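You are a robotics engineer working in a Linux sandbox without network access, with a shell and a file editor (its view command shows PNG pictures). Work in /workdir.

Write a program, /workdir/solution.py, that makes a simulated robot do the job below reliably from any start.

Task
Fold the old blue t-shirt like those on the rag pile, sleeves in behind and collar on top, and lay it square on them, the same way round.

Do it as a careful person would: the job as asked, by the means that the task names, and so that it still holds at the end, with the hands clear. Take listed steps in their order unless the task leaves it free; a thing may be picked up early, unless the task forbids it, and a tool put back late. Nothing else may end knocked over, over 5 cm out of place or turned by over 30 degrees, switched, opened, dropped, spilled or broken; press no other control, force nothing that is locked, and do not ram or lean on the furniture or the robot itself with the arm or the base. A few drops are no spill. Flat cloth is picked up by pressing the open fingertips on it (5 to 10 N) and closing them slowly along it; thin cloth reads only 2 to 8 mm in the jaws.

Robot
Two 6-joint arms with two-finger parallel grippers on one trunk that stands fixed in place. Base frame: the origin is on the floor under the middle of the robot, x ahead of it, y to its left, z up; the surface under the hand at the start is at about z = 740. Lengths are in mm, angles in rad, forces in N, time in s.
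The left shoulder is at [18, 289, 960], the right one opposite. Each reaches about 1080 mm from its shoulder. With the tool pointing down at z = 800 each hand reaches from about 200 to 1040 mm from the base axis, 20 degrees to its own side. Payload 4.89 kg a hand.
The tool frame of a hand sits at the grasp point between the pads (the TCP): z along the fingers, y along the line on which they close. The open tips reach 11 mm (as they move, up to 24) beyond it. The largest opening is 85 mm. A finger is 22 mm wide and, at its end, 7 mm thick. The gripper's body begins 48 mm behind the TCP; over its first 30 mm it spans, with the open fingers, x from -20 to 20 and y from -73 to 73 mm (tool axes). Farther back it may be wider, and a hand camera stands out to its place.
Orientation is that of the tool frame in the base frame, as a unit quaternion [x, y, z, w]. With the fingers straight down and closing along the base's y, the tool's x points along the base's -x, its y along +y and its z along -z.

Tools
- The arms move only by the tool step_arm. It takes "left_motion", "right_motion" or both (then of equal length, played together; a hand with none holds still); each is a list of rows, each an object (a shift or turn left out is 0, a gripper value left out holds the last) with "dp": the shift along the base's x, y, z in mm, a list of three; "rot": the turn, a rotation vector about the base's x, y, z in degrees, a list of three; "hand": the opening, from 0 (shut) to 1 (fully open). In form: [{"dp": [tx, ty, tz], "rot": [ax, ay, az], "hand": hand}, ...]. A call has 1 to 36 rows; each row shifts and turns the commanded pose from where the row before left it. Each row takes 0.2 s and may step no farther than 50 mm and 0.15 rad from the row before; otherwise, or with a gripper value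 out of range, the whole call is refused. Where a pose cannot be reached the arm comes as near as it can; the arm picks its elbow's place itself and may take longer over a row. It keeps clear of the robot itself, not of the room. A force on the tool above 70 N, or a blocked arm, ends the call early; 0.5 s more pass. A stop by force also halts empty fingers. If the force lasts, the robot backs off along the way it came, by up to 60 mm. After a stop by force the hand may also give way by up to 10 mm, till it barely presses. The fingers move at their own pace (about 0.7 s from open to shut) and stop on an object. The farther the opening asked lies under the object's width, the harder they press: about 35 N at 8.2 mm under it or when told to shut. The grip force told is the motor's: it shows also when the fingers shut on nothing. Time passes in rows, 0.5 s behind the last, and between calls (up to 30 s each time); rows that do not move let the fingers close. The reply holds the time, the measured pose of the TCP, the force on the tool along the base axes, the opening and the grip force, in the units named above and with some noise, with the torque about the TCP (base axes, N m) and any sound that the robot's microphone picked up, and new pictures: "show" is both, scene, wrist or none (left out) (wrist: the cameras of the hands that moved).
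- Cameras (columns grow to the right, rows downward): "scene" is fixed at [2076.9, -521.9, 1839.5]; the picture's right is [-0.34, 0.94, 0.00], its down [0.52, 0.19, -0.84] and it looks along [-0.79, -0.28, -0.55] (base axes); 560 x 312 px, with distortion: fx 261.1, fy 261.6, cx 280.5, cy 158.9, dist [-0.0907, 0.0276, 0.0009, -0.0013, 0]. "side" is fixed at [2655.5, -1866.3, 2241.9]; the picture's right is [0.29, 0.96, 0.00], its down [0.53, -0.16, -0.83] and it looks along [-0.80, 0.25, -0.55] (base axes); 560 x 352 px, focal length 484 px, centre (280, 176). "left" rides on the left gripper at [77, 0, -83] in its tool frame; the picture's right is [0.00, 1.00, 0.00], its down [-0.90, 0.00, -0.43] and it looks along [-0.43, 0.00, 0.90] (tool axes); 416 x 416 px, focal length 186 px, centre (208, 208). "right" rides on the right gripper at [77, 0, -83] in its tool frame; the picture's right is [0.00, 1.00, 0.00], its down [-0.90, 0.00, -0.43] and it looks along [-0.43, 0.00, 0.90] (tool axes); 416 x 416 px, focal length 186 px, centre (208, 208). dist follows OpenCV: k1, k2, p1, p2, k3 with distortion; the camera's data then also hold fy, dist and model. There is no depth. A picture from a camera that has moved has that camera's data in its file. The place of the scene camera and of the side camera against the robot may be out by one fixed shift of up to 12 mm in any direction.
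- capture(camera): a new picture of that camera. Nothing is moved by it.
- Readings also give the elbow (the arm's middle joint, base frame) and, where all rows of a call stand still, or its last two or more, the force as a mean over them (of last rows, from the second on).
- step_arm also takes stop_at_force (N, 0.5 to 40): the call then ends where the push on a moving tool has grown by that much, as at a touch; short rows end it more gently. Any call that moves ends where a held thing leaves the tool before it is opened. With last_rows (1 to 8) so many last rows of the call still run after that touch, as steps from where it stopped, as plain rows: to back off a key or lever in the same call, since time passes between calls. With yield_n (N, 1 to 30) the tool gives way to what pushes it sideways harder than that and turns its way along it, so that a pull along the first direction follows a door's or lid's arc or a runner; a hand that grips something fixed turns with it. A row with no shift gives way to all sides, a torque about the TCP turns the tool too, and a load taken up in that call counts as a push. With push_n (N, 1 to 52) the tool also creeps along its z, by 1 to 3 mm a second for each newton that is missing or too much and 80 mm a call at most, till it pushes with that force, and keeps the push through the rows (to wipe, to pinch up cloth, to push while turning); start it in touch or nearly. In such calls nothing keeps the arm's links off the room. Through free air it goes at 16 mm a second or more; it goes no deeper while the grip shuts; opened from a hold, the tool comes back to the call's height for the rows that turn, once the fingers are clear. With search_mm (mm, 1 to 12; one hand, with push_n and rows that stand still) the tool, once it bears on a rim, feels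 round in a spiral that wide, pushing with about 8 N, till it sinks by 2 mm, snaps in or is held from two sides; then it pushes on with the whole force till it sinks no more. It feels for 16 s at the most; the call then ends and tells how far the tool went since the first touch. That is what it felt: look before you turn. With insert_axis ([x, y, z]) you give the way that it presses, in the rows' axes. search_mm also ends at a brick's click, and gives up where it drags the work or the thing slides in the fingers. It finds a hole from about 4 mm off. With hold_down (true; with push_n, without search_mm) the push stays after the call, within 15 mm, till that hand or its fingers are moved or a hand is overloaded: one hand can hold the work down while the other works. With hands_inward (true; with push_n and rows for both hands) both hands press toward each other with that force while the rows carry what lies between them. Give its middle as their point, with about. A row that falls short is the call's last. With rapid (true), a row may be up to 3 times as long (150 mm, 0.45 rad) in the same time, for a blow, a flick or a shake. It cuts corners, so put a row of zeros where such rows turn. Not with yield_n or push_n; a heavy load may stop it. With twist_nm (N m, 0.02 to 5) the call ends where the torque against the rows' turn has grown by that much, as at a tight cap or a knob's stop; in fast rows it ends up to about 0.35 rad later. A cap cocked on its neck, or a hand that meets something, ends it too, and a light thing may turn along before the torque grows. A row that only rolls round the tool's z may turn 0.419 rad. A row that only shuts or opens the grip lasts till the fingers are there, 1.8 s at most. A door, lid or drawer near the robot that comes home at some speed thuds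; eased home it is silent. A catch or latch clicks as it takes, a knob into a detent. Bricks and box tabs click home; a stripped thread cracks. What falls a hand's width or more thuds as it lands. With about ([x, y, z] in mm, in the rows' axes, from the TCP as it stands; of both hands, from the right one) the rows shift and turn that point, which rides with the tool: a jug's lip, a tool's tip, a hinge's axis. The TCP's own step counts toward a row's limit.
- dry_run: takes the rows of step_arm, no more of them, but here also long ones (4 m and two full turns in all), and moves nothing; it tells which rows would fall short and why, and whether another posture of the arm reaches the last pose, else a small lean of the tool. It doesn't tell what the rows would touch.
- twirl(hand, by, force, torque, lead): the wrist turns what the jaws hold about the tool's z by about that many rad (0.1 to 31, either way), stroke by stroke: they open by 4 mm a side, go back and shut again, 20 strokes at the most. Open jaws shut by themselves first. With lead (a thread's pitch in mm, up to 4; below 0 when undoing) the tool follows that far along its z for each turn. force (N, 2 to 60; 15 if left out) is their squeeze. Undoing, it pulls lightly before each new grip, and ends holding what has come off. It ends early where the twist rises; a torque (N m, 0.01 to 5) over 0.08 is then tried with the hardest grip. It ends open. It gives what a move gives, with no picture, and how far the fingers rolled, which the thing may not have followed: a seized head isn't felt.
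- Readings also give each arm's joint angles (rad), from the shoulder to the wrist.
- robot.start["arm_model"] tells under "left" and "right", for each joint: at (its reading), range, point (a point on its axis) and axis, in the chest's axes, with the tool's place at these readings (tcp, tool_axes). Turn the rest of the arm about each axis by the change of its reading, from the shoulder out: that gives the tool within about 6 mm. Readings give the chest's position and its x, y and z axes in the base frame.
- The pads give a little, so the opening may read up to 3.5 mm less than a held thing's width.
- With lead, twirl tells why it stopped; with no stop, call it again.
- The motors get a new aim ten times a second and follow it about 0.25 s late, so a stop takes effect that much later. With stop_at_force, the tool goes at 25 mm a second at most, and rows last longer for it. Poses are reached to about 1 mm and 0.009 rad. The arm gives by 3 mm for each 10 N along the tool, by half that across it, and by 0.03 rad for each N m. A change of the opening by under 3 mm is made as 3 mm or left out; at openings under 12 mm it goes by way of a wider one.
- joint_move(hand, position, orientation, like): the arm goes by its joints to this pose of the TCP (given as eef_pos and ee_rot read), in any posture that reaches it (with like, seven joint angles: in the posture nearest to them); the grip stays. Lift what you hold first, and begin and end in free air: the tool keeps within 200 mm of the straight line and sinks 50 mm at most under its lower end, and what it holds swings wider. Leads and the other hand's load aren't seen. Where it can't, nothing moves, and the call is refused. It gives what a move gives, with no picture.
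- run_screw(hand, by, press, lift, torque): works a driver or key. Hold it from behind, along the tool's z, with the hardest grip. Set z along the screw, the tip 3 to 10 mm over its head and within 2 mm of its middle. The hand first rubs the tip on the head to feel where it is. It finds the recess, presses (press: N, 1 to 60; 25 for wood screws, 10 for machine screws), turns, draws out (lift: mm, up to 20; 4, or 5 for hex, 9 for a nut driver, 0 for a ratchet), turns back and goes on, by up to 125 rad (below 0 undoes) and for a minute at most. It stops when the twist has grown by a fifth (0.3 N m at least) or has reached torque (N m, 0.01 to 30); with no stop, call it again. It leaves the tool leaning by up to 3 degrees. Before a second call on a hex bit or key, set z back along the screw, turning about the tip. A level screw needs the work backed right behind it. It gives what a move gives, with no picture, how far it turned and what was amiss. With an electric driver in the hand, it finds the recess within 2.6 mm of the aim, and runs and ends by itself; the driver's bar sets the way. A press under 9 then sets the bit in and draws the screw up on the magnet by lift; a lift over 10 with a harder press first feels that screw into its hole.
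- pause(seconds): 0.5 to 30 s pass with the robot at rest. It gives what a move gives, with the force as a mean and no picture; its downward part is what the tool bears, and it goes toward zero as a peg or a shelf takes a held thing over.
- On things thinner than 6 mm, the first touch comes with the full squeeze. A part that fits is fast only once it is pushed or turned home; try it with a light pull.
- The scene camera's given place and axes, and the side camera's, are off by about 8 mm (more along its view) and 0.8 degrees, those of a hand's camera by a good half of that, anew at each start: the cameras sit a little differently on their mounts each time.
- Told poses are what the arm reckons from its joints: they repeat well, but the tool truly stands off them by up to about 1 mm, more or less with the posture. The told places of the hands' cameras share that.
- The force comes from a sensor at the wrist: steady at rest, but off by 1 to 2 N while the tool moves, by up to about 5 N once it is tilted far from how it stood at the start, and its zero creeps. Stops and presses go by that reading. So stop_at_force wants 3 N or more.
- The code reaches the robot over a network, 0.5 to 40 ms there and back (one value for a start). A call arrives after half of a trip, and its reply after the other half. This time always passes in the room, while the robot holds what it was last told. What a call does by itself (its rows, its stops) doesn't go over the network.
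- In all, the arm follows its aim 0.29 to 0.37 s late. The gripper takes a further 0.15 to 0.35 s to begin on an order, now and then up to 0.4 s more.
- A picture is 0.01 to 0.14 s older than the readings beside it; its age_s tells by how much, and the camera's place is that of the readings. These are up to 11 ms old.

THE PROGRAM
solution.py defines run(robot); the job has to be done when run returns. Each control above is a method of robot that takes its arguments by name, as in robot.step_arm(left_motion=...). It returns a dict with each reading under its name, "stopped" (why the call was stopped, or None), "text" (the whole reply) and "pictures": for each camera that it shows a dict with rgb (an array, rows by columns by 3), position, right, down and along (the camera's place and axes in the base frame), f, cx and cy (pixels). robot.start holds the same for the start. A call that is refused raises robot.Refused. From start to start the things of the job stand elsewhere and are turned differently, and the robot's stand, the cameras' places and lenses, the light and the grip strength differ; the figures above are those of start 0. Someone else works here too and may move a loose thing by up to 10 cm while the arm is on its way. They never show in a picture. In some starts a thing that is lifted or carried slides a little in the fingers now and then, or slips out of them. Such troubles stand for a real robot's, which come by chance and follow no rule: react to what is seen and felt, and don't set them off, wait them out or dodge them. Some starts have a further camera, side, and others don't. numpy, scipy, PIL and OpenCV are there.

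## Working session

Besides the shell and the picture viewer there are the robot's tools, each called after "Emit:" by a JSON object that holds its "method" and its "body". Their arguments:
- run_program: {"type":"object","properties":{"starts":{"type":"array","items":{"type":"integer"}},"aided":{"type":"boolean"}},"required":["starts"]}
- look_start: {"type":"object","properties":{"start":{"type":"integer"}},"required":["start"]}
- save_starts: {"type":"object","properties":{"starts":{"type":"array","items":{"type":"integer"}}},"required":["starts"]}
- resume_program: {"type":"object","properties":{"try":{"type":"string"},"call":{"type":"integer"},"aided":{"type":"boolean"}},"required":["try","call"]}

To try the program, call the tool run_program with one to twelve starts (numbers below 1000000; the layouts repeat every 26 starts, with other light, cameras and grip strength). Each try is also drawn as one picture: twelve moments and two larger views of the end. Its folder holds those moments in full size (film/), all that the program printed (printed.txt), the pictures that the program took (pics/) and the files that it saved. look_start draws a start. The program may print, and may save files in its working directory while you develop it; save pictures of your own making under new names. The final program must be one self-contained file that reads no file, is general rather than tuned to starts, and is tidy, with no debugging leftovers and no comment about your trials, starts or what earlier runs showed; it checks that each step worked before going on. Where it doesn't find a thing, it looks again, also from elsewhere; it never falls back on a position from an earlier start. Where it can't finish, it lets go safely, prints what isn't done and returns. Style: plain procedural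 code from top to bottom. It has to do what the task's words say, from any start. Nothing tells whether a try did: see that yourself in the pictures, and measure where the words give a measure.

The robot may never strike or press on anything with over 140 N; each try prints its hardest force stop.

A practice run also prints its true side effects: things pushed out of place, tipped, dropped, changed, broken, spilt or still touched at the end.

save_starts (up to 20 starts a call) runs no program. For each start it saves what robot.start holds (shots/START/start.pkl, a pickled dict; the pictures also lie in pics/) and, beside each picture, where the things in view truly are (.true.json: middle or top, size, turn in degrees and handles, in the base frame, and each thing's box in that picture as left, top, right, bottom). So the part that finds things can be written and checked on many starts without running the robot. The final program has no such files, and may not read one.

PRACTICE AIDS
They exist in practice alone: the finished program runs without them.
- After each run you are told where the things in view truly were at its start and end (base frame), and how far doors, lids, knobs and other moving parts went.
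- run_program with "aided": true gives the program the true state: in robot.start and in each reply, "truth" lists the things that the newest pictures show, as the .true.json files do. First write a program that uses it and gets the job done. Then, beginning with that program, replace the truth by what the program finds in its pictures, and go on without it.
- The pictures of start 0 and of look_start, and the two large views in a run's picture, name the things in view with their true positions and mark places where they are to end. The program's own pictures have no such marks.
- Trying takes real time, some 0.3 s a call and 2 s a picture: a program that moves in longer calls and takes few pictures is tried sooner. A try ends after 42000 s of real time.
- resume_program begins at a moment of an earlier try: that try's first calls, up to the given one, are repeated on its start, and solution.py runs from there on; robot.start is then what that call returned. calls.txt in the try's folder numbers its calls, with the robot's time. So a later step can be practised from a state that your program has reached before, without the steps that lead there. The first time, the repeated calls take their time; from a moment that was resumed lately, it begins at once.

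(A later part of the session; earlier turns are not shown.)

```bash
cd /workdir; cat dev/p1.py
```

```text
"""Fold the blue t-shirt like those on the rag pile and lay it square on them.

The shirt is taken by its sleeves and spread face down, collar toward the robot. Its sides are folded over its back
and its hem onto its collar. Then it is taken by that open end and turned over onto the pile.

A pose is [x, y, z of the fingertips, yaw, lean to x, lean to y], in mm and degrees; at yaw 0 the jaws close along y.
"""
import cv2
import numpy as np
from scipy import ndimage
from scipy.optimize import least_squares
from scipy.spatial import cKDTree
from scipy.spatial.transform import Rotation as Rot

SIDE = {"left": 1, "right": -1}
DOWN = Rot.from_quat([0, 1, 0, 0])
BENCH = 740.0
TIP = 24.0                                   # from the TCP to the shut fingertips
FINGER_ROW = 224                             # below this row a hand's own fingers are in its picture
MAP_AT, CELL, MAP_SIZE = np.array([150.0, -850.0]), 2.0, (550, 850)

# One half of a flat t-shirt as (along, across) from the middle of its neck line.
NECK, SHOULDER, SLEEVE_TIP, CUFF_END, ARMPIT, HEM = np.array(
    [[0, 55], [48, 147], [113, 273], [205, 212], [185, 174], [478, 172]], float)

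state = {}


# ---------------------------------------------------------------- plane geometry

def unit(v):
    return np.asarray(v, float) / np.linalg.norm(v)


def across(v):
    return np.array([-v[1], v[0]])


def heading(degrees):
    return np.array([np.cos(np.radians(degrees)), np.sin(np.radians(degrees))])


def bearing(v):
    return np.degrees(np.arctan2(v[1], v[0]))


def to_base(frame, pts):
    """A frame is (origin, unit vector of its first axis)."""
    return frame[0] + np.asarray(pts, float) @ np.array([frame[1], across(frame[1])])


def to_frame(frame, pts):
    return (np.asarray(pts, float) - frame[0]) @ np.array([frame[1], across(frame[1])]).T


def ring(corners, spacing=1.0):
    """Evenly spaced points round a polygon."""
    p = np.vstack([corners, corners[:1]])
    s = np.r_[0, np.cumsum(np.linalg.norm(np.diff(p, axis=0), axis=1))]
    t = np.arange(0, s[-1], spacing)
    return np.c_[np.interp(t, s, p[:, 0]), np.interp(t, s, p[:, 1])]


def shirt_shape():
    half = np.array([[18, 20], NECK, SHOULDER, SLEEVE_TIP, CUFF_END, ARMPIT, HEM])
    return np.vstack([half, half[::-1] * [1, -1]])


# ---------------------------------------------------------------- pictures

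def camera(pic, mount=None):
    """The camera's place and axes, corrected by how it sits on its mount."""
    m = state["mount"][pic["hand"]] if mount is None else mount
    axes = np.array([pic["right"], pic["down"], pic["along"]], float).T
    return np.array(pic["position"], float) + axes @ m[:3], axes @ Rot.from_rotvec(m[3:] / 400).as_matrix()


def to_pixel(pic, xy, z):
    place, axes = camera(pic)
    c = (xy - place[:2]) @ axes[:2] + (z - place[2]) * axes[2]
    return pic["f"] * c[..., :2] / np.maximum(c[..., 2:], 1e-3) + [pic["cx"], pic["cy"]]


def to_level(pic, pixels, z, mount=None):
    place, axes = camera(pic, mount)
    ray = np.c_[(pixels - [pic["cx"], pic["cy"]]) / pic["f"], np.ones(len(pixels))] @ axes.T
    return place[:2] + ray[:, :2] * (z - place[2]) / ray[:, 2:]


def map_xy():
    return MAP_AT + CELL * np.moveaxis(np.indices(MAP_SIZE), 0, -1)


def top_view(pic, z):
    """The picture laid onto the map at the level z, and which cells of the map it shows."""
    u, v = np.moveaxis(to_pixel(pic, map_xy(), z).clip(-9, 9999).astype(np.float32), -1, 0)
    seen = (u > 1) & (u < pic["rgb"].shape[1] - 2) & (v > 1) & (v < FINGER_ROW)
    return cv2.remap(pic["rgb"], u, v, cv2.INTER_LINEAR), seen


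def tones(rgb):
    """Warmth (red over blue) and lightness, as logarithms."""
    c = np.log(cv2.GaussianBlur(rgb.astype(np.float32), (0, 0), 0.7) + 6)
    return np.array([c[..., 0] - c[..., 2], c.mean(-1)])


def learn_wood(pics):
    """The bench's tones in each camera: the middle of the warmer half of what it sees."""
    for hand in SIDE:
        warm, light = np.hstack([tones(p["rgb"][:FINGER_ROW]).reshape(2, -1) for p in pics if p["hand"] == hand])
        wood = warm > np.percentile(warm, 45)
        state["wood"][hand] = np.array([np.median(warm[wood]), np.median(light[wood])], np.float32)


def bench_map(pics, z):
    """Warmth and lightness against the wood; each spot is taken from the camera most nearly above it."""
    both, nearest = np.zeros((2, *MAP_SIZE), np.float32), np.full(MAP_SIZE, np.inf)
    for pic in pics:
        rgb, seen = top_view(pic, z)
        away = np.linalg.norm(map_xy() - pic["position"][:2], axis=-1)
        better = seen & (away < nearest)
        both[:, better] = (tones(rgb) - state["wood"][pic["hand"]][:, None, None])[:, better]
        nearest[better] = away[better]
    return both[0], both[1], np.isfinite(nearest)


def largest(mask):
    labels, n = ndimage.label(ndimage.binary_opening(mask, iterations=2))
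    return ndimage.binary_fill_holes(labels == 1 + np.bincount(labels.ravel())[1:].argmax()) if n else labels > 0


def outline(mask):
    """The mask's border in the base frame, anticlockwise from above, one point a millimetre."""
    fine = cv2.resize(cv2.GaussianBlur(mask.astype(np.float32), (0, 0), 0.8), None, fx=4, fy=4) > 0.5
    border = max(cv2.findContours(fine.astype(np.uint8), cv2.RETR_EXTERNAL, cv2.CHAIN_APPROX_NONE)[0], key=len)
    p = MAP_AT + CELL * (ndimage.gaussian_filter1d(border[:, 0, ::-1].astype(float), 3, axis=0, mode="wrap") - 1.5) / 4
    return ring(p if cv2.contourArea(p.astype(np.float32), True) > 0 else p[::-1])


def blue_mask(pics, z):
    warm, light, seen = bench_map(pics, z)
    on_bench = map_xy()[..., 0] > state["near"] - 30
    return largest(ndimage.binary_closing((warm < -0.6) & (light > -0.9) & seen & on_bench, iterations=2)), seen


def matches(a, b):
    """Pixels of two pictures that show the same spots of the bench's grain."""
    half, reach = 16, 13
    free = ndimage.minimum_filter(a["seen"] & a["wood"], 2 * half + 3, mode="constant")
    cells = np.argwhere((free & ndimage.minimum_filter(b["seen"], 2 * (half + reach) + 3, mode="constant"))[::14, ::14]) * 14
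    found = []
    for r, c in cells[:: 1 + len(cells) // 90]:
        s = cv2.matchTemplate(b["grain"][r - half - reach:r + half + reach + 1, c - half - reach:c + half + reach + 1],
                              a["grain"][r - half:r + half + 1, c - half:c + half + 1], cv2.TM_CCOEFF_NORMED)
        i, j = np.unravel_index(s.argmax(), s.shape)
        if s[i, j] > 0.55 and 0 < i < 2 * reach and 0 < j < 2 * reach:
            di, dj = [0.5 * (lo - hi) / (lo - 2 * top + hi - 1e-9) for lo, top, hi in (s[i - 1:i + 2, j], s[i, j - 1:j + 2])]
            found.append([[r, c], [r + i + di - reach, c + j + dj - reach]])
    xy = MAP_AT + CELL * np.reshape(found, (-1, 2, 2))
    return to_pixel(a, xy[:, 0], BENCH), to_pixel(b, xy[:, 1], BENCH)


def calibrate(pics):
    """Find how the hand cameras sit on their mounts, so that all pictures agree about the bench's grain."""
    for pic in pics:
        rgb, pic["seen"] = top_view(pic, BENCH)
        warm, light = tones(rgb)
        pic["grain"] = light - cv2.GaussianBlur(light, (0, 0), 4)
        pic["wood"] = cv2.blur(warm, (5, 5)) > state["wood"][pic["hand"]][0] - 0.2
    pairs = [(a, b, matches(a, b)) for i, a in enumerate(pics) for b in pics[:i]]

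    def misfit(values):
        m = dict(zip(SIDE, values.reshape(2, 6)))
        return np.concatenate([(to_level(a, pa, BENCH, m[a["hand"]]) - to_level(b, pb, BENCH, m[b["hand"]])).ravel()
                               for a, b, (pa, pb) in pairs] + [values / 4])

    state["mount"] = dict(zip(SIDE, least_squares(misfit, np.zeros(12), loss="soft_l1").x.reshape(2, 6)))


def near_edge(pics):
    """The x of the bench's near edge: the line across the map along which the tones change most."""
    change, count = np.zeros(MAP_SIZE[0]), np.zeros(MAP_SIZE[0])
    for pic in pics:
        rgb, seen = top_view(pic, BENCH)
        warm, light = ndimage.gaussian_filter(tones(rgb), (0, 1.5, 3), order=(0, 1, 0))
        usable = ndimage.minimum_filter(seen, 13, mode="constant") & (np.abs(map_xy()[..., 1]) < 480)
        change += (np.minimum(np.hypot(2 * warm, light), 0.06) * usable).sum(1)
        count += usable.sum(1)
    return MAP_AT[0] + CELL * (change / (count + 100))[:MAP_SIZE[0] * 2 // 5].argmax()


def straight_run(line, i, way):
    """How far the outline runs straight from its point i."""
    for n in range(30, 300, 4):
        pts = line[(i + way * np.arange(6, n)) % len(line)]
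        if np.abs((pts - pts[0]) @ across(unit(pts[-1] - pts[0]))).max() > 6:
            break
    return n
```

```bash
cd /workdir; cat dev/p2.py; cat dev/hook.py dev/var.py dev/mk.sh dev/rs.py
```

```text
def find_sleeves(line):
    """Indices of the two sleeve tips: square corners with a cuff on one side and a long edge that leads to the other."""
    back, ahead = np.roll(line, 50, 0) - line, np.roll(line, -50, 0) - line
    angle = (bearing(back.T) - bearing(ahead.T)) % 360
    corners = np.flatnonzero((angle == ndimage.minimum_filter1d(angle, 61, mode="wrap")) & (np.abs(angle - 95) < 25))
    runs = {(i, way): straight_run(line, i, way) for i in corners for way in (1, -1)}

    def fault(i, way):
        return abs(angle[i] - 95) / 12 + abs(runs[i, -way] - 128) / 25 + max(0, 135 - runs[i, way]) / 20

    pairs = [(fault(a, 1) + fault(b, -1), a, b) for a in corners for b in corners if 280 < (b - a) % len(line) < 680]
    return min(pairs)[1:] if pairs and min(pairs)[0] < 4.5 else None


def pale_rectangle(pic, z):
    """Middle, one axis and sizes of the pale patch that is most like a folded shirt, if the picture shows all of it."""
    warm, light, seen = bench_map([pic], z)
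    pale = (light > 0.35) & (warm < -0.08) & (warm > -0.6) & seen & (map_xy()[..., 0] > state["near"])
    labels, n = ndimage.label(ndimage.binary_opening(ndimage.binary_closing(pale, iterations=2), iterations=3))
    for k in 1 + np.argsort(-np.bincount(labels.ravel())[1:])[:3]:
        patch = ndimage.binary_fill_holes(labels == k)
        if patch.sum() * CELL ** 2 > 170 ** 2 and seen[ndimage.binary_dilation(patch, iterations=2)].all():
            line = outline(patch)
            middle, size, angle = cv2.minAreaRect(line.astype(np.float32))
            if max(size) < 320:
                return np.array(middle), heading(angle), line
    return None


def collar_axis(pic, z, middle, axis):
    """Of a folded shirt's four sides, the one with seams near its middle."""
    light = tones(top_view(pic, z)[0])[1]
    seams = np.maximum(cv2.GaussianBlur(light, (0, 0), 3) - cv2.GaussianBlur(light, (0, 0), 0.8), 0) ** 2
    patch = np.mgrid[45:90:2, -50:50:2].reshape(2, -1).T
    ways = [axis, -axis, across(axis), -across(axis)]
    score = [ndimage.map_coordinates(seams, ((to_base((middle, w), patch) - MAP_AT) / CELL).T, order=1).mean() for w in ways]
    state["collar"] = np.round(np.sort(score)[::-1] / max(score), 2)
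    return ways[np.argmax(score)]


def square_up(line, frame):
    """The frame in the middle of the near end of a folded shirt's outline, and its length and width."""
    for _ in range(2):
        u, v = to_frame(frame, line).T
        t = (u - u.min()) / np.ptp(u)
        body = (t > 0.2) & (t < 0.9)
        mid = (v.max() + v.min()) / 2
        left, right = [np.polyfit(u[body & side], v[body & side], 1) for side in (v > mid, v < mid)]
        width = np.polyval(left - right, (u.min() + u.max()) / 2)
        centre = (left + right) / 2
        frame = to_base(frame, [u.min(), np.polyval(centre, u.min())]), unit(frame[1] + centre[0] * across(frame[1]))
    return frame, np.ptp(u), width


def fit_flat(line, frame):
    """The frame of the spread shirt, and how far its outline is at worst from that of a flat shirt."""
    model, tree = ring(shirt_shape(), 6), cKDTree(line)
    frame = frame[0] + line.mean(0) - to_base(frame, model).mean(0), frame[1]
    for _ in range(25):
        gap, nearest = tree.query(to_base(frame, model))
        good = gap < max(12, np.percentile(gap, 70))
        a, b = model[good] @ [1, 1j], line[nearest[good]] @ [1, 1j]
        axis = heading(np.angle(np.vdot(a - a.mean(), b - b.mean()), deg=True))
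        frame = line[nearest[good]].mean(0) - to_base((0, axis), model[good].mean(0)), axis
    return frame, gap.max()


# ---------------------------------------------------------------- arms

class Trouble(Exception):
    """A step did not go as it should."""


def pose(xy, z, yaw, lean=(0, 0)):
    return np.array([*xy, z, yaw, *lean], float)


def turn_of(p):
    return Rot.from_rotvec([p[5], -p[4], 0], degrees=True) * Rot.from_euler("z", p[3], degrees=True) * DOWN


def pointing(p):
    return turn_of(p).apply([0, 0, 1])


def shifted(p, by):
    return p + np.r_[by, 0, 0, 0]


def pose_now(hand):
    turn = Rot.from_quat(state["reply"][hand + "_ee_rot"])
    axis = turn.apply([0, 0, 1])
    lean = np.degrees(np.arctan2(np.hypot(*axis[:2]), -axis[2])) * heading(bearing(axis))
    jaws = (turn_of(pose((0, 0), 0, 0, lean)) * DOWN).inv().apply(turn.apply([0, 1, 0]))
    return np.array([*(state["reply"][hand + "_eef_pos"] + TIP * axis), bearing(-across(jaws)), *lean])


def yaw_for(direction, near):
    """The yaw nearest to near at which the jaws close along direction."""
    return (bearing(direction) - near) % 180 - 90 + near


def arm_base(hand):
    return np.array([60.0, 420.0 * SIDE[hand], 960.0])


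def slack(hand, p):
    """By how much the pose lies inside the arm's reach, in mm."""
    axis = pointing(p)
    wrist = p[:3] - (TIP + 242) * axis - arm_base(hand)
    radius = max(np.hypot(*wrist[:2]), 135)
    ahead = heading(bearing(wrist) + SIDE[hand] * np.degrees(np.arcsin(134 / radius)))
    joint = wrist - 100 * unit(np.cross(axis, [*across(ahead), 0]))
    return min(808 - np.hypot(joint[:2] @ ahead, joint[2]), radius - 272)


def in_reach(hand, p):
    """The pose, leant along the arm as little as its reach demands."""
    outward = unit(p[:2] - arm_base(hand)[:2])
    options = [p + np.r_[0, 0, 0, 0, outward * a] for a in sorted(range(-40, 60, 2), key=abs)]
    return max(options, key=lambda q: min(slack(hand, q), 0))


def step_arms(robot, rows, **options):
    """Play rows for one hand or both; gives the hand cameras' pictures, if any were asked for."""
    reply = state["reply"] = robot.step_arm(**{hand + "_motion": r for hand, r in rows.items()}, **options)
    return [dict(p, hand=hand) for hand, p in reply["pictures"].items() if hand in SIDE]


def move(robot, paths, grip=None, step=45, show="none"):
    """Lead the hands through their lists of poses, in step with each other; grip gives openings in mm."""
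    rows, at = {hand: [] for hand in paths}, {hand: pose_now(hand) for hand in paths}
    for goals in zip(*paths.values()):
        change = np.array(goals) - list(at.values())
        n = int(max(np.linalg.norm(change[:, :3], axis=1).max() / step, np.linalg.norm(change[:, 3:], axis=1).max() / 7.2)) + 1
        for hand, goal in zip(paths, goals):
            way = np.linspace(at[hand], goal, n + 1)
            rows[hand] += [{"dp": (b[:3] - a[:3] - TIP * (pointing(b) - pointing(a))).tolist(),
                            "rot": (turn_of(b) * turn_of(a).inv()).as_rotvec(degrees=True).tolist()} for a, b in zip(way, way[1:])]
            at[hand] = goal
    for hand, gap in (grip or {}).items():
        rows[hand][0]["hand"] = gap / 85
    total = len(next(iter(rows.values())))
    for k in range(0, total, 36):
        pics = step_arms(robot, {hand: r[k:k + 36] for hand, r in rows.items()}, show=show if k + 36 >= total else "none")
        if state["reply"]["stopped"]:
            raise Trouble(f"a move was stopped: {state['reply']['stopped']}")
    for hand, goal in at.items():
        if np.linalg.norm(pose_now(hand)[:3] - goal[:3]) > 10:
            raise Trouble(f"the {hand} hand did not get to {goal.round()}")
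    return pics


def resting(hand):
    return pose((500, 440 * SIDE[hand]), 980, -45 * SIDE[hand])


def go_over(robot, goals, grip, show="none"):
    """Go to poses above the bench; a hand that has none gets out of the way."""
    paths = {hand: [goals.get(hand, resting(hand))] for hand in SIDE}
    return move(robot, paths, {hand: grip.get(hand, 85) for hand in SIDE}, show=show)


# ---------------------------------------------------------------- looking

def survey(robot):
    """Look the bench over, learn its wood and near edge, and calibrate the hand cameras."""
    pics = [dict(p, hand=hand) for hand, p in robot.start["pictures"].items() if hand in SIDE]
    for x, y, z, yaw in ((480, 260, 1140, 0), (600, 330, 1020, 50), (620, 125, 1110, 90)):
        pics += go_over(robot, {hand: pose((x, y * side), z, -yaw * side) for hand, side in SIDE.items()}, {}, "wrist")
    learn_wood(pics[-4:])
    calibrate(pics)
    state["near"] = near_edge(pics) + 4
    return pics


def look_at_shirt(robot, y, z):
    """The shirt's outline at the level z; where the first look doesn't show all of it, the hands look from elsewhere."""
    for y_next in (-250, 250, None):
        pics = go_over(robot, {hand: in_reach(hand, pose((620, y + 110 * side), 1110, -90 * side)) for hand, side in SIDE.items()},
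                       {}, "wrist")
        mask, seen = blue_mask(pics, z)
        found = mask.sum() * CELL ** 2 > 150 ** 2
        if found and seen[ndimage.binary_dilation(mask, iterations=2)].all():
            return outline(mask)
        y = map_xy()[mask][:, 1].mean() if found else y_next
    raise Trouble("the blue shirt was not found")


def look_at_pile(robot, guess):
    """The pile's top shirt, from two pictures: its frame (middle, way to the collar), outline and height."""
    for offset in ((0, 0), (0, -120), (0, 120), (150, 0), (-150, 0)):
        spots = [guess + offset + [dx, 60] for dx in (-70, 70)]
        pics = [p for spot in spots for p in go_over(robot, {"right": in_reach("right", pose(spot, 1120, 90))}, {}, "wrist")
                if p["hand"] == "right"]
        low, high = [[pale_rectangle(p, BENCH + h) for p in pics] for h in (30, 70)]
        if all(found is not None for found in low + high):
            a, b = low[0][0] - low[1][0], high[0][0] - high[1][0]
            z = BENCH + 30 + 40 * a @ (a - b) / np.sum((a - b) ** 2)
            found = pale_rectangle(pics[1], z)
            if found is not None:
                middle, axis, line = found
                near_end, length, _ = square_up(line, (middle, collar_axis(pics[1], z, middle, axis)))
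                return {"frame": (to_base(near_end, [length / 2, 0]), near_end[1]), "line": line, "top": z + 10}
    raise Trouble("the rag pile was not found")


# ---------------------------------------------------------------- taking hold of cloth

def edge_grip(point, normal, bite, yaw_near, lean=0):
    """A grip on the cloth's edge: one finger on the bench just outside it, the other on the cloth, bite inside it."""
    return {"point": np.array(point), "normal": normal, "bite": bite, "yaw": yaw_for(normal, yaw_near), "lean": lean}


def opening(grip):
    return grip["bite"] + 7


def grip_pose(grip, height=0):
    """The open hand over its grip. It may lean sideways only, so that both fingertips meet the bench together."""
    middle = grip["point"] - grip["normal"] * (grip["bite"] - opening(grip) / 2)
    p = pose(middle, BENCH + 3 + 11 * abs(np.sin(np.radians(grip["lean"]))), grip["yaw"], grip["lean"] * heading(grip["yaw"]))
    return shifted(p, -height * pointing(p))


def lean_to_reach(hand, grip):
    options = [dict(grip, lean=grip["lean"] + a) for a in sorted(range(-36, 37, 2), key=abs)]
    return max(options, key=lambda g: min(slack(hand, grip_pose(g)), slack(hand, grip_pose(g, 120)), 0))


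def close_outline(pic, z):
    """Those points of the shirt's outline that a close picture shows."""
    mask, seen = blue_mask([pic], z)
    if not mask.any():
        raise Trouble("the shirt is not where it was")
    line = outline(mask)
    return line[ndimage.binary_erosion(seen, iterations=3)[tuple(((line - MAP_AT) / CELL).round().astype(int).T)]]


def on_edge(line, grip):
    """The grip, moved along its normal onto the outline."""
    out, side = to_frame((grip["point"], grip["normal"]), line).T
    near = (np.abs(side) < 11) & (np.abs(out) < 22)
    if near.sum() < 12:
        raise Trouble("the shirt's edge is not where it was")
    return dict(grip, point=grip["point"] + np.percentile(out[near], 70) * grip["normal"])


def corner_near(line, point, direction, radius):
    """The outline's farthest point in a direction, near a given point."""
    near = line[np.linalg.norm(line - point, axis=1) < radius]
    if len(near) > 20:
        out = near @ direction
        corner = near[out > out.max() - 1.5].mean(0) + 1.5 * direction
        if np.linalg.norm(corner - point) < radius - 10:
            return corner
    raise Trouble("the shirt's corner is not where it was")


def on_corner(line, grip):
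    return dict(grip, point=corner_near(line, grip["point"], grip["normal"], 45))


def on_hem_corner(line, grip):
    """The grip, moved onto the side seam next to the hem's corner, however that lies."""
    along = grip["along"]
    corner = corner_near(line, grip["point"], unit(along + grip["normal"]), 110)
    rays = line[np.abs(np.linalg.norm(line - corner, axis=1) - 50) < 5] - corner
    seam = unit(rays[rays @ along < np.min(rays @ along) + 12].mean(0))
    normal = across(seam) * np.sign(across(seam) @ grip["normal"])
    return on_edge(line, dict(grip, point=corner + 17 * seam, normal=normal, yaw=yaw_for(normal, grip["yaw"])))


def holds(hand):
    return state["reply"][hand + "_finger_gap"] > 1.2


def take(robot, grips, z=BENCH + 3):
    """Look closely at the grips, press the fingertips down there and shut the outer finger onto the inner one."""
    grips = {hand: lean_to_reach(hand, g) for hand, g in grips.items()}
    pics = go_over(robot, {hand: grip_pose(g, 120) for hand, g in grips.items()}, {h: opening(g) for h, g in grips.items()}, "wrist")
    for pic in pics:
        if pic["hand"] in grips:
            grip = grips[pic["hand"]]
            grips[pic["hand"]] = lean_to_reach(pic["hand"], grip.get("find", on_edge)(close_outline(pic, z), grip))
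    move(robot, {hand: [grip_pose(g, 45), grip_pose(g)] for hand, g in grips.items()}, step=30)
    step_arms(robot, {hand: [{}, {}] for hand in grips}, push_n=7)
    step_arms(robot, {hand: [{"dp": [*(-g["normal"] * opening(g) / 8), 0.3], "hand": opening(g) / 85 * (1 - k / 4)} for k in range(1, 5)]
                      + [{}, {}] for hand, g in grips.items()})
    if not all(map(holds, grips)):
        raise Trouble("the fingers shut on nothing")
    return grips


def carry(robot, paths, step=35):
    move(robot, paths, {hand: 0 for hand in paths}, step)
    if not all(map(holds, paths)):
        raise Trouble("the shirt slipped out of the fingers")


def let_go(robot, ways, gap=30, sweep=0):
    """Open, stroke the cloth's edge out flat along the given ways, and draw the fingers back."""
    step_arms(robot, {hand: [{"hand": gap / 85}] for hand in ways})
    paths = {}
    for hand, way in ways.items():
        end = shifted(pose_now(hand), [*(way * sweep), 0])
        back = shifted(end, -40 * pointing(end))
        paths[hand] = [in_reach(hand, p) for p in (end, back, shifted(back, [0, 0, 70]))]
    move(robot, paths, step=25)


def fold_path(hand, grip, point, normal, height, lean, over=0):
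    """Poses that lay the gripped edge over onto a point, to face along normal there, with the cloth hanging slack."""
    start = pose_now(hand)
    end = point - normal * grip["bite"]
    way, radius = unit(end - start[:2]), np.linalg.norm(end - start[:2]) / 2
    yaw = yaw_for(normal, start[3])
    path = []
    for t, x, h in ((0.25, 0.42, 0.57), (0.5, 1, 1), (0.75, 1.57, 0.57), (1, 2, 0)):
        extra = over * (1 - abs(2 * t - 1))
        path.append(in_reach(hand, pose(start[:2] + way * (radius * x + extra * min(x, 2 - x)), start[2] + (radius + extra) * h + height * t,
                                        start[3] + (yaw - start[3]) * t, start[4:] - way * lean * max(0, t - 0.25) / 0.75)))
    return path


# ---------------------------------------------------------------- the job

P = dict(tip_bite=24, hem_bite=20, side_lean=40, side_sweep=0, side_over=20, half=104, both=False, low=13,
         half_bite=24, half_lean=45, half_sweep=0, half_short=0, end_bite=30, end_sweep=25, end_low=16, end_drag=30, spread_bite=30)


def choose_place(pile):
    """Where to spread the shirt: on the bench, clear of the pile, and with its hem as near to both arms as may be."""
    shape, tree = ring(shirt_shape(), 15), cKDTree(pile["line"])
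    best = None
    for x in range(int(max(400, state["near"] + 18)), 560, 10):
        for y in range(20, 260, 8):
            for turn in range(0, -15, -2):
                frame = np.array([x, y], float), heading(turn)
                pts = to_base(frame, shape)
                hem = to_base(frame, [HEM[0], 0])
                cost = hem[0] + 0.6 * abs(hem[1]) + 0.1 * y + 1.5 * abs(turn)
                if (best is None or cost < best[0]) and pts[:, 0].min() > state["near"] + 12 and tree.query(pts)[0].min() > 32 \
                        and not (np.abs(to_frame(pile["frame"], pts)).max(1) < 100).any() \
                        and all(slack(hand, laying_path(frame, hand)[-1]) > 0 for hand in SIDE):
                    best = cost, frame
    if best is None:
        raise Trouble("there is no room to spread the shirt")
    return best[1]


def laying_path(frame, hand):
    """From high over the hem's place down to the shoulder's, drawing the hanging shirt toward the robot."""
    side = SIDE[hand]
    return [pose(to_base(frame, [u, 180 * side]), BENCH + h, bearing(frame[1]) - 90 * side, frame[1] * lean)
            for u, h, lean in ((477, 458, 45), (503, 425, 50), (278, 175, 50), (128, 45, 50), (78, 15, 50))]


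def spread(robot, line, frame):
    """Lift the shirt by the upper edges of its sleeves and lay it down on its front."""
    tips = find_sleeves(line)
    if tips is None:
        raise Trouble("the sleeves were not found")
    grips = []
    for tip, way in zip(tips, (1, -1)):
        i = tip + way * 110
        normal = -across(unit(line[(i + 20) % len(line)] - line[(i - 20) % len(line)]))
        grips.append((line[i % len(line)], normal))
    grips.sort(key=lambda g: -g[0][1])
    take(robot, {hand: edge_grip(*g, P["spread_bite"], -90 * side) for (hand, side), g in zip(SIDE.items(), grips)})
    paths = {}
    for hand, side in SIDE.items():
        raised = pose(to_base(frame, [250, 160 * side]), BENCH + 290, bearing(frame[1]) - 90 * side)
        paths[hand] = [shifted(pose_now(hand), [0, 0, 45])] + [in_reach(hand, p) for p in [raised] + laying_path(frame, hand)]
    carry(robot, {hand: path[:3] for hand, path in paths.items()}, 40)
    carry(robot, {hand: path[3:] for hand, path in paths.items()})
    let_go(robot, {hand: -frame[1] for hand in SIDE}, 34)


def fold_side(robot, frame, hand):
    """Fold one side over the back: first the sleeve by its tip, then the hem's corner."""
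    side, other = SIDE[hand], min(SIDE, key=lambda h: h == hand)
    outward = side * across(frame[1])

    def place(p, mirrored=False):
        return to_base(frame, [p[0], side * (2 * P["half"] + 6 - p[1] if mirrored else p[1])])

    tip_normal = unit(outward - 0.2 * frame[1])
    sleeve = dict(edge_grip(place(SLEEVE_TIP), tip_normal, P["tip_bite"], 0), find=on_corner)
    hem = dict(edge_grip(place(HEM - [17 if P["both"] else 35, 0]), outward, P["hem_bite"], 0), find=on_hem_corner, along=frame[1])
    jobs = [(sleeve, place(SLEEVE_TIP, True), unit(-outward - 0.2 * frame[1]), 0),
            (hem, place(HEM - [17, 0], True), -outward, P["side_over"])]
    for batch in ([{other: jobs[0], hand: jobs[1]}] if P["both"] else [{hand: jobs[0]}, {hand: jobs[1]}]):
        grips = take(robot, {h: job[0] for h, job in batch.items()})
        carry(robot, {h: fold_path(h, grips[h], job[1], job[2], P["low"], P["side_lean"], job[3]) for h, job in batch.items()}, 30)
        let_go(robot, {h: -outward for h in batch}, 28, P["side_sweep"])


def end_grips(frame, u, way, bite):
    """Grips on an end of the folded shirt, near its corners, with the wrists leaning apart."""
    return {hand: edge_grip(to_base(frame, [u, 76 * side]), way * frame[1], bite, -90 * side, 8) for hand, side in SIDE.items()}


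def fold_half(robot, frame, length):
    """Fold the hem onto the collar."""
    grips = take(robot, end_grips(frame, length, 1, P["half_bite"]), BENCH + 6)
    carry(robot, {hand: fold_path(hand, grips[hand], to_base(frame, [P["half_short"], 76 * side]), -frame[1], 20, P["half_lean"])
                  for hand, side in SIDE.items()})
    let_go(robot, {hand: -frame[1] for hand in SIDE}, 32, P["half_sweep"])


def turn_onto_pile(robot, frame, length, pile):
    """Lift the folded shirt by its open end and draw it over the pile, so that it comes to lie collar up."""
    bite = P["end_bite"]
    take(robot, end_grips(frame, 4, -1, bite), BENCH + 8)
    hang, end, top = length - bite, length / 2 - bite, pile["top"]
    paths = {}
    for hand, side in SIDE.items():
        def at(where, u, z):
            return in_reach(hand, pose(to_base(where, [u, 76 * side]), z, bearing(where[1]) - 90 * side, -8 * side * across(where[1])))
        first = -length / 2 - P["end_drag"]
        paths[hand] = [at(frame, bite + 0.4 * hang, BENCH + 0.55 * hang), at(frame, bite + 0.7 * hang, top + hang + 25),
                       at(pile["frame"], first, top + hang + 25), at(pile["frame"], first, top + hang - 20),
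                       at(pile["frame"], first + 0.4 * hang, top + 0.75 * hang), at(pile["frame"], end - 0.25 * hang, top + 0.3 * hang),
                       at(pile["frame"], end, top + P["end_low"])]
    carry(robot, {hand: path[:3] for hand, path in paths.items()})
    carry(robot, {hand: path[3:] for hand, path in paths.items()}, 28)
    let_go(robot, {hand: pile["frame"][1] for hand in SIDE}, 32, P["end_sweep"])


def run(robot):
    state.update(reply=robot.start, mount={hand: np.zeros(6) for hand in SIDE}, wood={}, near=0)
    pics = survey(robot)
    pile = look_at_pile(robot, np.array([580.0, -370.0]))
    place = choose_place(pile)
    note("pile", pile["frame"], pile["top"], state["collar"], "near", state["near"], "place", place)
    spread(robot, look_at_shirt(robot, 0, BENCH + 3), place)
    frame, misfit = fit_flat(look_at_shirt(robot, place[0][1], BENCH + 3), place)
    note("flat", frame, misfit)
    for hand in SIDE:
        fold_side(robot, frame, hand)
    frame, length, width = square_up(look_at_shirt(robot, frame[0][1], BENCH + 6), frame)
    note("strip", frame, length, width)
    fold_half(robot, frame, length)
    frame, length, width = square_up(look_at_shirt(robot, frame[0][1], BENCH + 10), frame)
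    note("packet", frame, length, width)
    turn_onto_pile(robot, frame, length, pile)
    line = look_at_shirt(robot, pile["frame"][0][1] + 50, pile["top"] + 10)
    note("final", to_frame(pile["frame"], line).min(0), to_frame(pile["frame"], line).max(0))


# ================================================================ development only
import os, re, time, pickle, traceback, sys
np.set_printoptions(precision=1, suppress=True, linewidth=250)
START = int(re.search(r"start(\d+)", os.getcwd()).group(1)) if "start" in os.getcwd() else 0
LOG = open("log.txt", "w") if "runs" in os.getcwd() else sys.stdout
T0 = time.time(); N = [0]
def note(tag, *a):
    print("##", tag, *[np.round(x, 2) if isinstance(x, float) else (x[0].round(1), round(float(bearing(x[1])), 1)) if isinstance(x, tuple) else x for x in a], file=LOG, flush=True)
    pickle.dump(dict(N[-1], mount=state["mount"], wood=state["wood"], near=state["near"]), open(tag + ".pkl", "wb"))
class Spy:
    def __init__(self, r): self.r = r; self.start = r.start; self.Refused = r.Refused
    def __getattr__(self, k): return getattr(self.r, k)
    def step_arm(self, **k):
        r = self.r.step_arm(**k); N[0] += 1
        who = [f.name for f in traceback.extract_stack() if f.name not in ("step_arm", "step_arms", "move", "go_over", "<module>", "<listcomp>")][-2:]
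        extra = [l[:170] for l in r["text"].split("\n") if l.strip() and not l.startswith(("clock", "left_", "right_", "chest", "left joints", "right joints", "truth"))]
        print(N[0], "/".join(who), f"t={r['clock']:.1f} real={time.time() - T0:.0f}", *[f"{h[0]}{np.round(r[h + '_eef_pos']).astype(int).tolist()} F{r[h + '_force'][2]} gap{r[h + '_finger_gap']} g{r[h + '_grip_force']:.0f}" for h in SIDE if h + "_motion" in k], r["stopped"] or "", *extra, file=LOG, flush=True)
        if r["pictures"]:
            N[1:] = [r]; pickle.dump(r, open(f"c{N[0]:03d}.pkl", "wb"))
        return r
_run = run
def run(robot):
    P.update(variant(START))
    print(P, file=LOG)
    try: _run(Spy(robot))
    except Exception as e:
        traceback.print_exc(file=LOG); LOG.flush(); print("FAILED", e)
def variant(s):
    return [dict(), dict(side_lean=0,side_sweep=30,half_sweep=20,end_sweep=0), dict(tip_bite=18,hem_bite=14,half_bite=18,end_bite=24),
            dict(both=True), dict(both=True,side_lean=10,side_sweep=30), dict(side_lean=25,side_sweep=20,side_over=0,half=100,end_bite=38)][s//26%6]
cd /workdir; cat dev/p1.py dev/p2.py dev/hook.py dev/var.py > solution.py; python3 -c "import ast;ast.parse(open('solution.py').read())"; python3 -m pyflakes solution.py 2>/dev/null; date
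# rs.py run start name expfile : solution.py that resumes with the calibration of that try
import sys,pickle,subprocess
run,s,name,exp=sys.argv[1:5]
r=pickle.load(open(f'/workdir/runs/{run}_start{s}/{name}.pkl','rb'))
src=''.join(open(f'/workdir/dev/{f}.py').read() for f in('p1','p2','hook'))
src+=f"""
def variant(s): return {{}}
def resume(robot):
    state.update(reply=robot.start, near={float(r['near'])}, mount={{h: np.array(v) for h, v in { {h:v.tolist() for h,v in r['mount'].items()} }.items()}}, wood={{h: np.array(v, np.float32) for h, v in { {h:v.tolist() for h,v in r['wood'].items()} }.items()}})
    N[1:] = [robot.start]
    return [dict(p, hand=h) for h, p in robot.start["pictures"].items() if h in SIDE]
"""+open(exp).read()
compile(src,'s','exec'); open('/workdir/solution.py','w').write(src)
```

```bash
cd /workdir; cat dev/raw.py dev/z.py dev/stages.py; python3 dev/raw.py 4 1.2 0,416,0,416 011:445:c001:lr 011:445:c003:lr 011:445:c004:lr 011:445:c005:lr 011:445:c006:lr 011:445:c009:lr
```

```text
import sys,pickle,cv2,numpy as np
sys.path.insert(0,'/workdir/dev')
from sheet import sheet
# raw.py cols scale r0,r1,c0,c1 run:start:name:cams ...
sc=float(sys.argv[2]); r0,r1,c0,c1=map(int,sys.argv[3].split(',')); ims=[]
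for a in sys.argv[4:]:
    run,s,name,cam=a.split(':'); r=pickle.load(open(f'/workdir/runs/{run}_start{s}/{name}.pkl','rb'))
    for k,p in r['pictures'].items():
        if k[0] in cam and k in('left','right'):
            im=p['rgb'][r0:r1,c0:c1]; im=cv2.resize(np.clip(im*(100/im.mean()),0,255).astype('u1'),None,fx=sc,fy=sc,interpolation=cv2.INTER_CUBIC); cv2.putText(im,f'{s}:{name}:{k[0]}',(3,13),0,0.45,(255,255,0),1); ims.append(im)
sheet(ims,int(sys.argv[1]))
import sys; sys.path.insert(0,'/workdir/dev')
from sheet import *
# z.py box cols run:start:name:cam ...
z,x0,x1,y0,y1,res=map(float,sys.argv[1].split(',')); ims=[]
for a in sys.argv[3:]:
    run,s,name,cam=a.split(':'); r=pickle.load(open(f'/workdir/runs/{run}_start{s}/{name}.pkl','rb'))
    im=ortho([p for k,p in r['pictures'].items() if k[0] in cam and k in('left','right')],z,x0,x1,y0,y1,res); cv2.putText(im,a,(3,13),0,0.45,(255,255,0),1); ims.append(im)
sheet(ims,int(sys.argv[2]))
import sys; sys.path.insert(0,'/workdir/dev')
from t5 import *
from sheet import rundirs
def load(d,name):
    r=pickle.load(open(f'{d}/{name}.pkl','rb')); 
    if 'mount' not in r: q=pickle.load(open(f'{d}/pile.pkl','rb')); r.update({k:q[k] for k in('mount','wood','near')})
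    state.update(mount=r['mount'],wood=r['wood'],near=r['near']); return r,[dict(p,hand=h) for h,p in r['pictures'].items() if h in SIDE]
def view(pics,z,frame,u0,u1,v0,v1,res):
    xy=to_base(frame,np.moveaxis(np.mgrid[u0:u1:res,v0:v1:res],0,-1)); out=np.zeros((*xy.shape[:2],3),'u1'); near=np.full(xy.shape[:2],np.inf)
    for p in pics:
        u,v=np.moveaxis(to_pixel(p,xy,z).clip(-9,9999).astype('f4'),-1,0); seen=(u>0)&(u<415)&(v>0)&(v<232); a=np.linalg.norm(xy-p['position'][:2],axis=-1); b=seen&(a<near)
        im=cv2.remap(p['rgb'],u,v,cv2.INTER_CUBIC).astype('f4')*115/np.exp(state['wood'][p['hand']][1]+0.25); out[b]=im.clip(0,255)[b]; near[b]=a[b]
    return out
def tr(r): return {t['name']:t for t in (r['truth']['things'] if isinstance(r['truth'],dict) else r['truth'])} if 'truth' in r else {}
if __name__=='__main__':
    rows=[]; res=float(sys.argv[2]) if len(sys.argv)>2 else 1.5
    for d in rundirs(sys.argv[1]):
        if len(sys.argv)>3 and d.split('start')[-1] not in sys.argv[3].split(','): continue
        row=[]; H=len(np.arange(-30,510,res))
        for name,z,box in(('flat',743,(-30,510,-290,290)),('strip',748,(-30,510,-170,170)),('packet',755,(-30,510,-170,170)),('final',815,(-270,270,-190,190))):
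            try:
                r,pics=load(d,name); l=[x for x in open(d+'/log.txt') if x.startswith('## '+('pile' if name=='final' else 'flat'))][0]
                import re; n=[float(x) for x in re.findall(r'-?\d+\.?\d*',l)]; fr=(np.array(n[:2]),heading(n[2])); im=view(pics,z,fr,*box,res)
                u0,v0=box[0],box[2]; hw=(122,107) if name=='final' else None
                if hw: cv2.rectangle(im,(int((-hw[1]-v0)/res),int((-hw[0]-u0)/res)),(int((hw[1]-v0)/res),int((hw[0]-u0)/res)),(255,80,80),1)
                cv2.putText(im,f"top{tr(r).get('blue t-shirt',{}).get('top_z','')}",(3,H-5),0,0.45,(255,255,0),1)
            except (FileNotFoundError,IndexError): im=np.zeros((H,len(np.arange(box[2],box[3],res)),3),'u1')
            row.append(im)
        im=np.hstack(row); cv2.putText(im,d.split('start')[-1],(3,13),0,0.5,(255,255,0),1); rows.append(im)
    sheet(rows,2 if len(rows)>3 else 1)
```

View /workdir/dev/m.png

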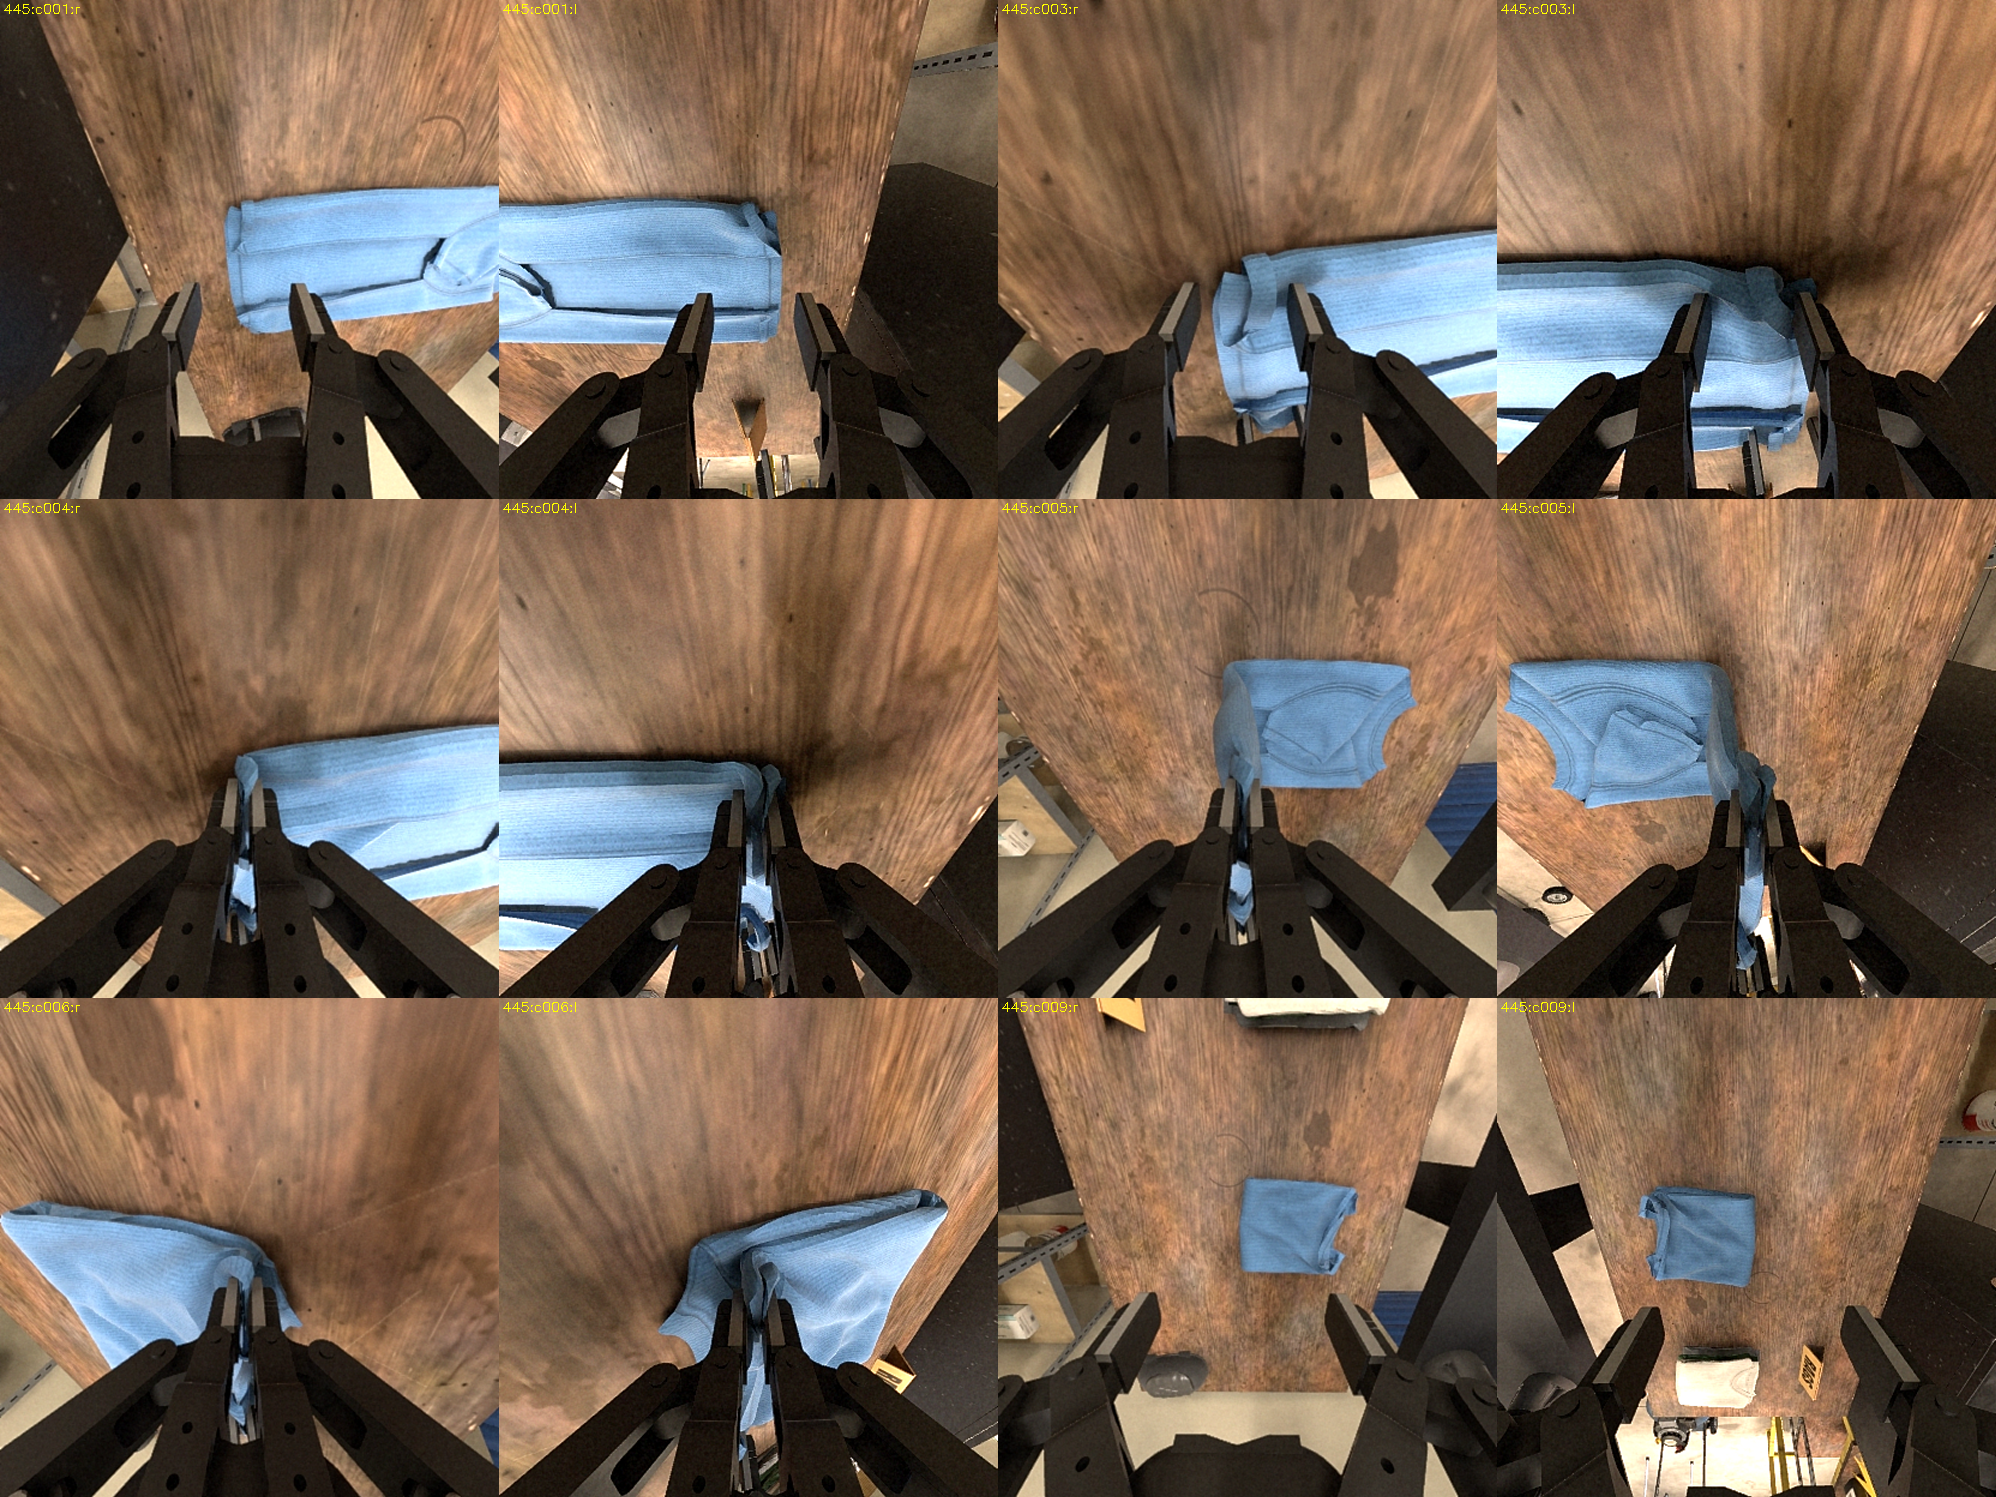

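```bash
cd /workdir; python3 dev/z.py 752,360,670,-110,170,0.4 2 011:445:c009:l 011:445:c009:r; cp dev/m.png dev/m1.png; ls runs/011_start445/film; tail -5 runs/011_start445/calls.txt | cut -c1-200
```

```text
00_0s.png
01_11s.png
02_22s.png
03_31s.png
04_42s.png
05_55s.png
06_66s.png
07_79s.png
08_93s.png
09_100s.png
10_113s.png
11_119s.png
49 110.6 s step_arm
50 113.1 s step_arm
51 114.6 s step_arm
52 116.7 s step_arm
53 119.1 s step_arm
```

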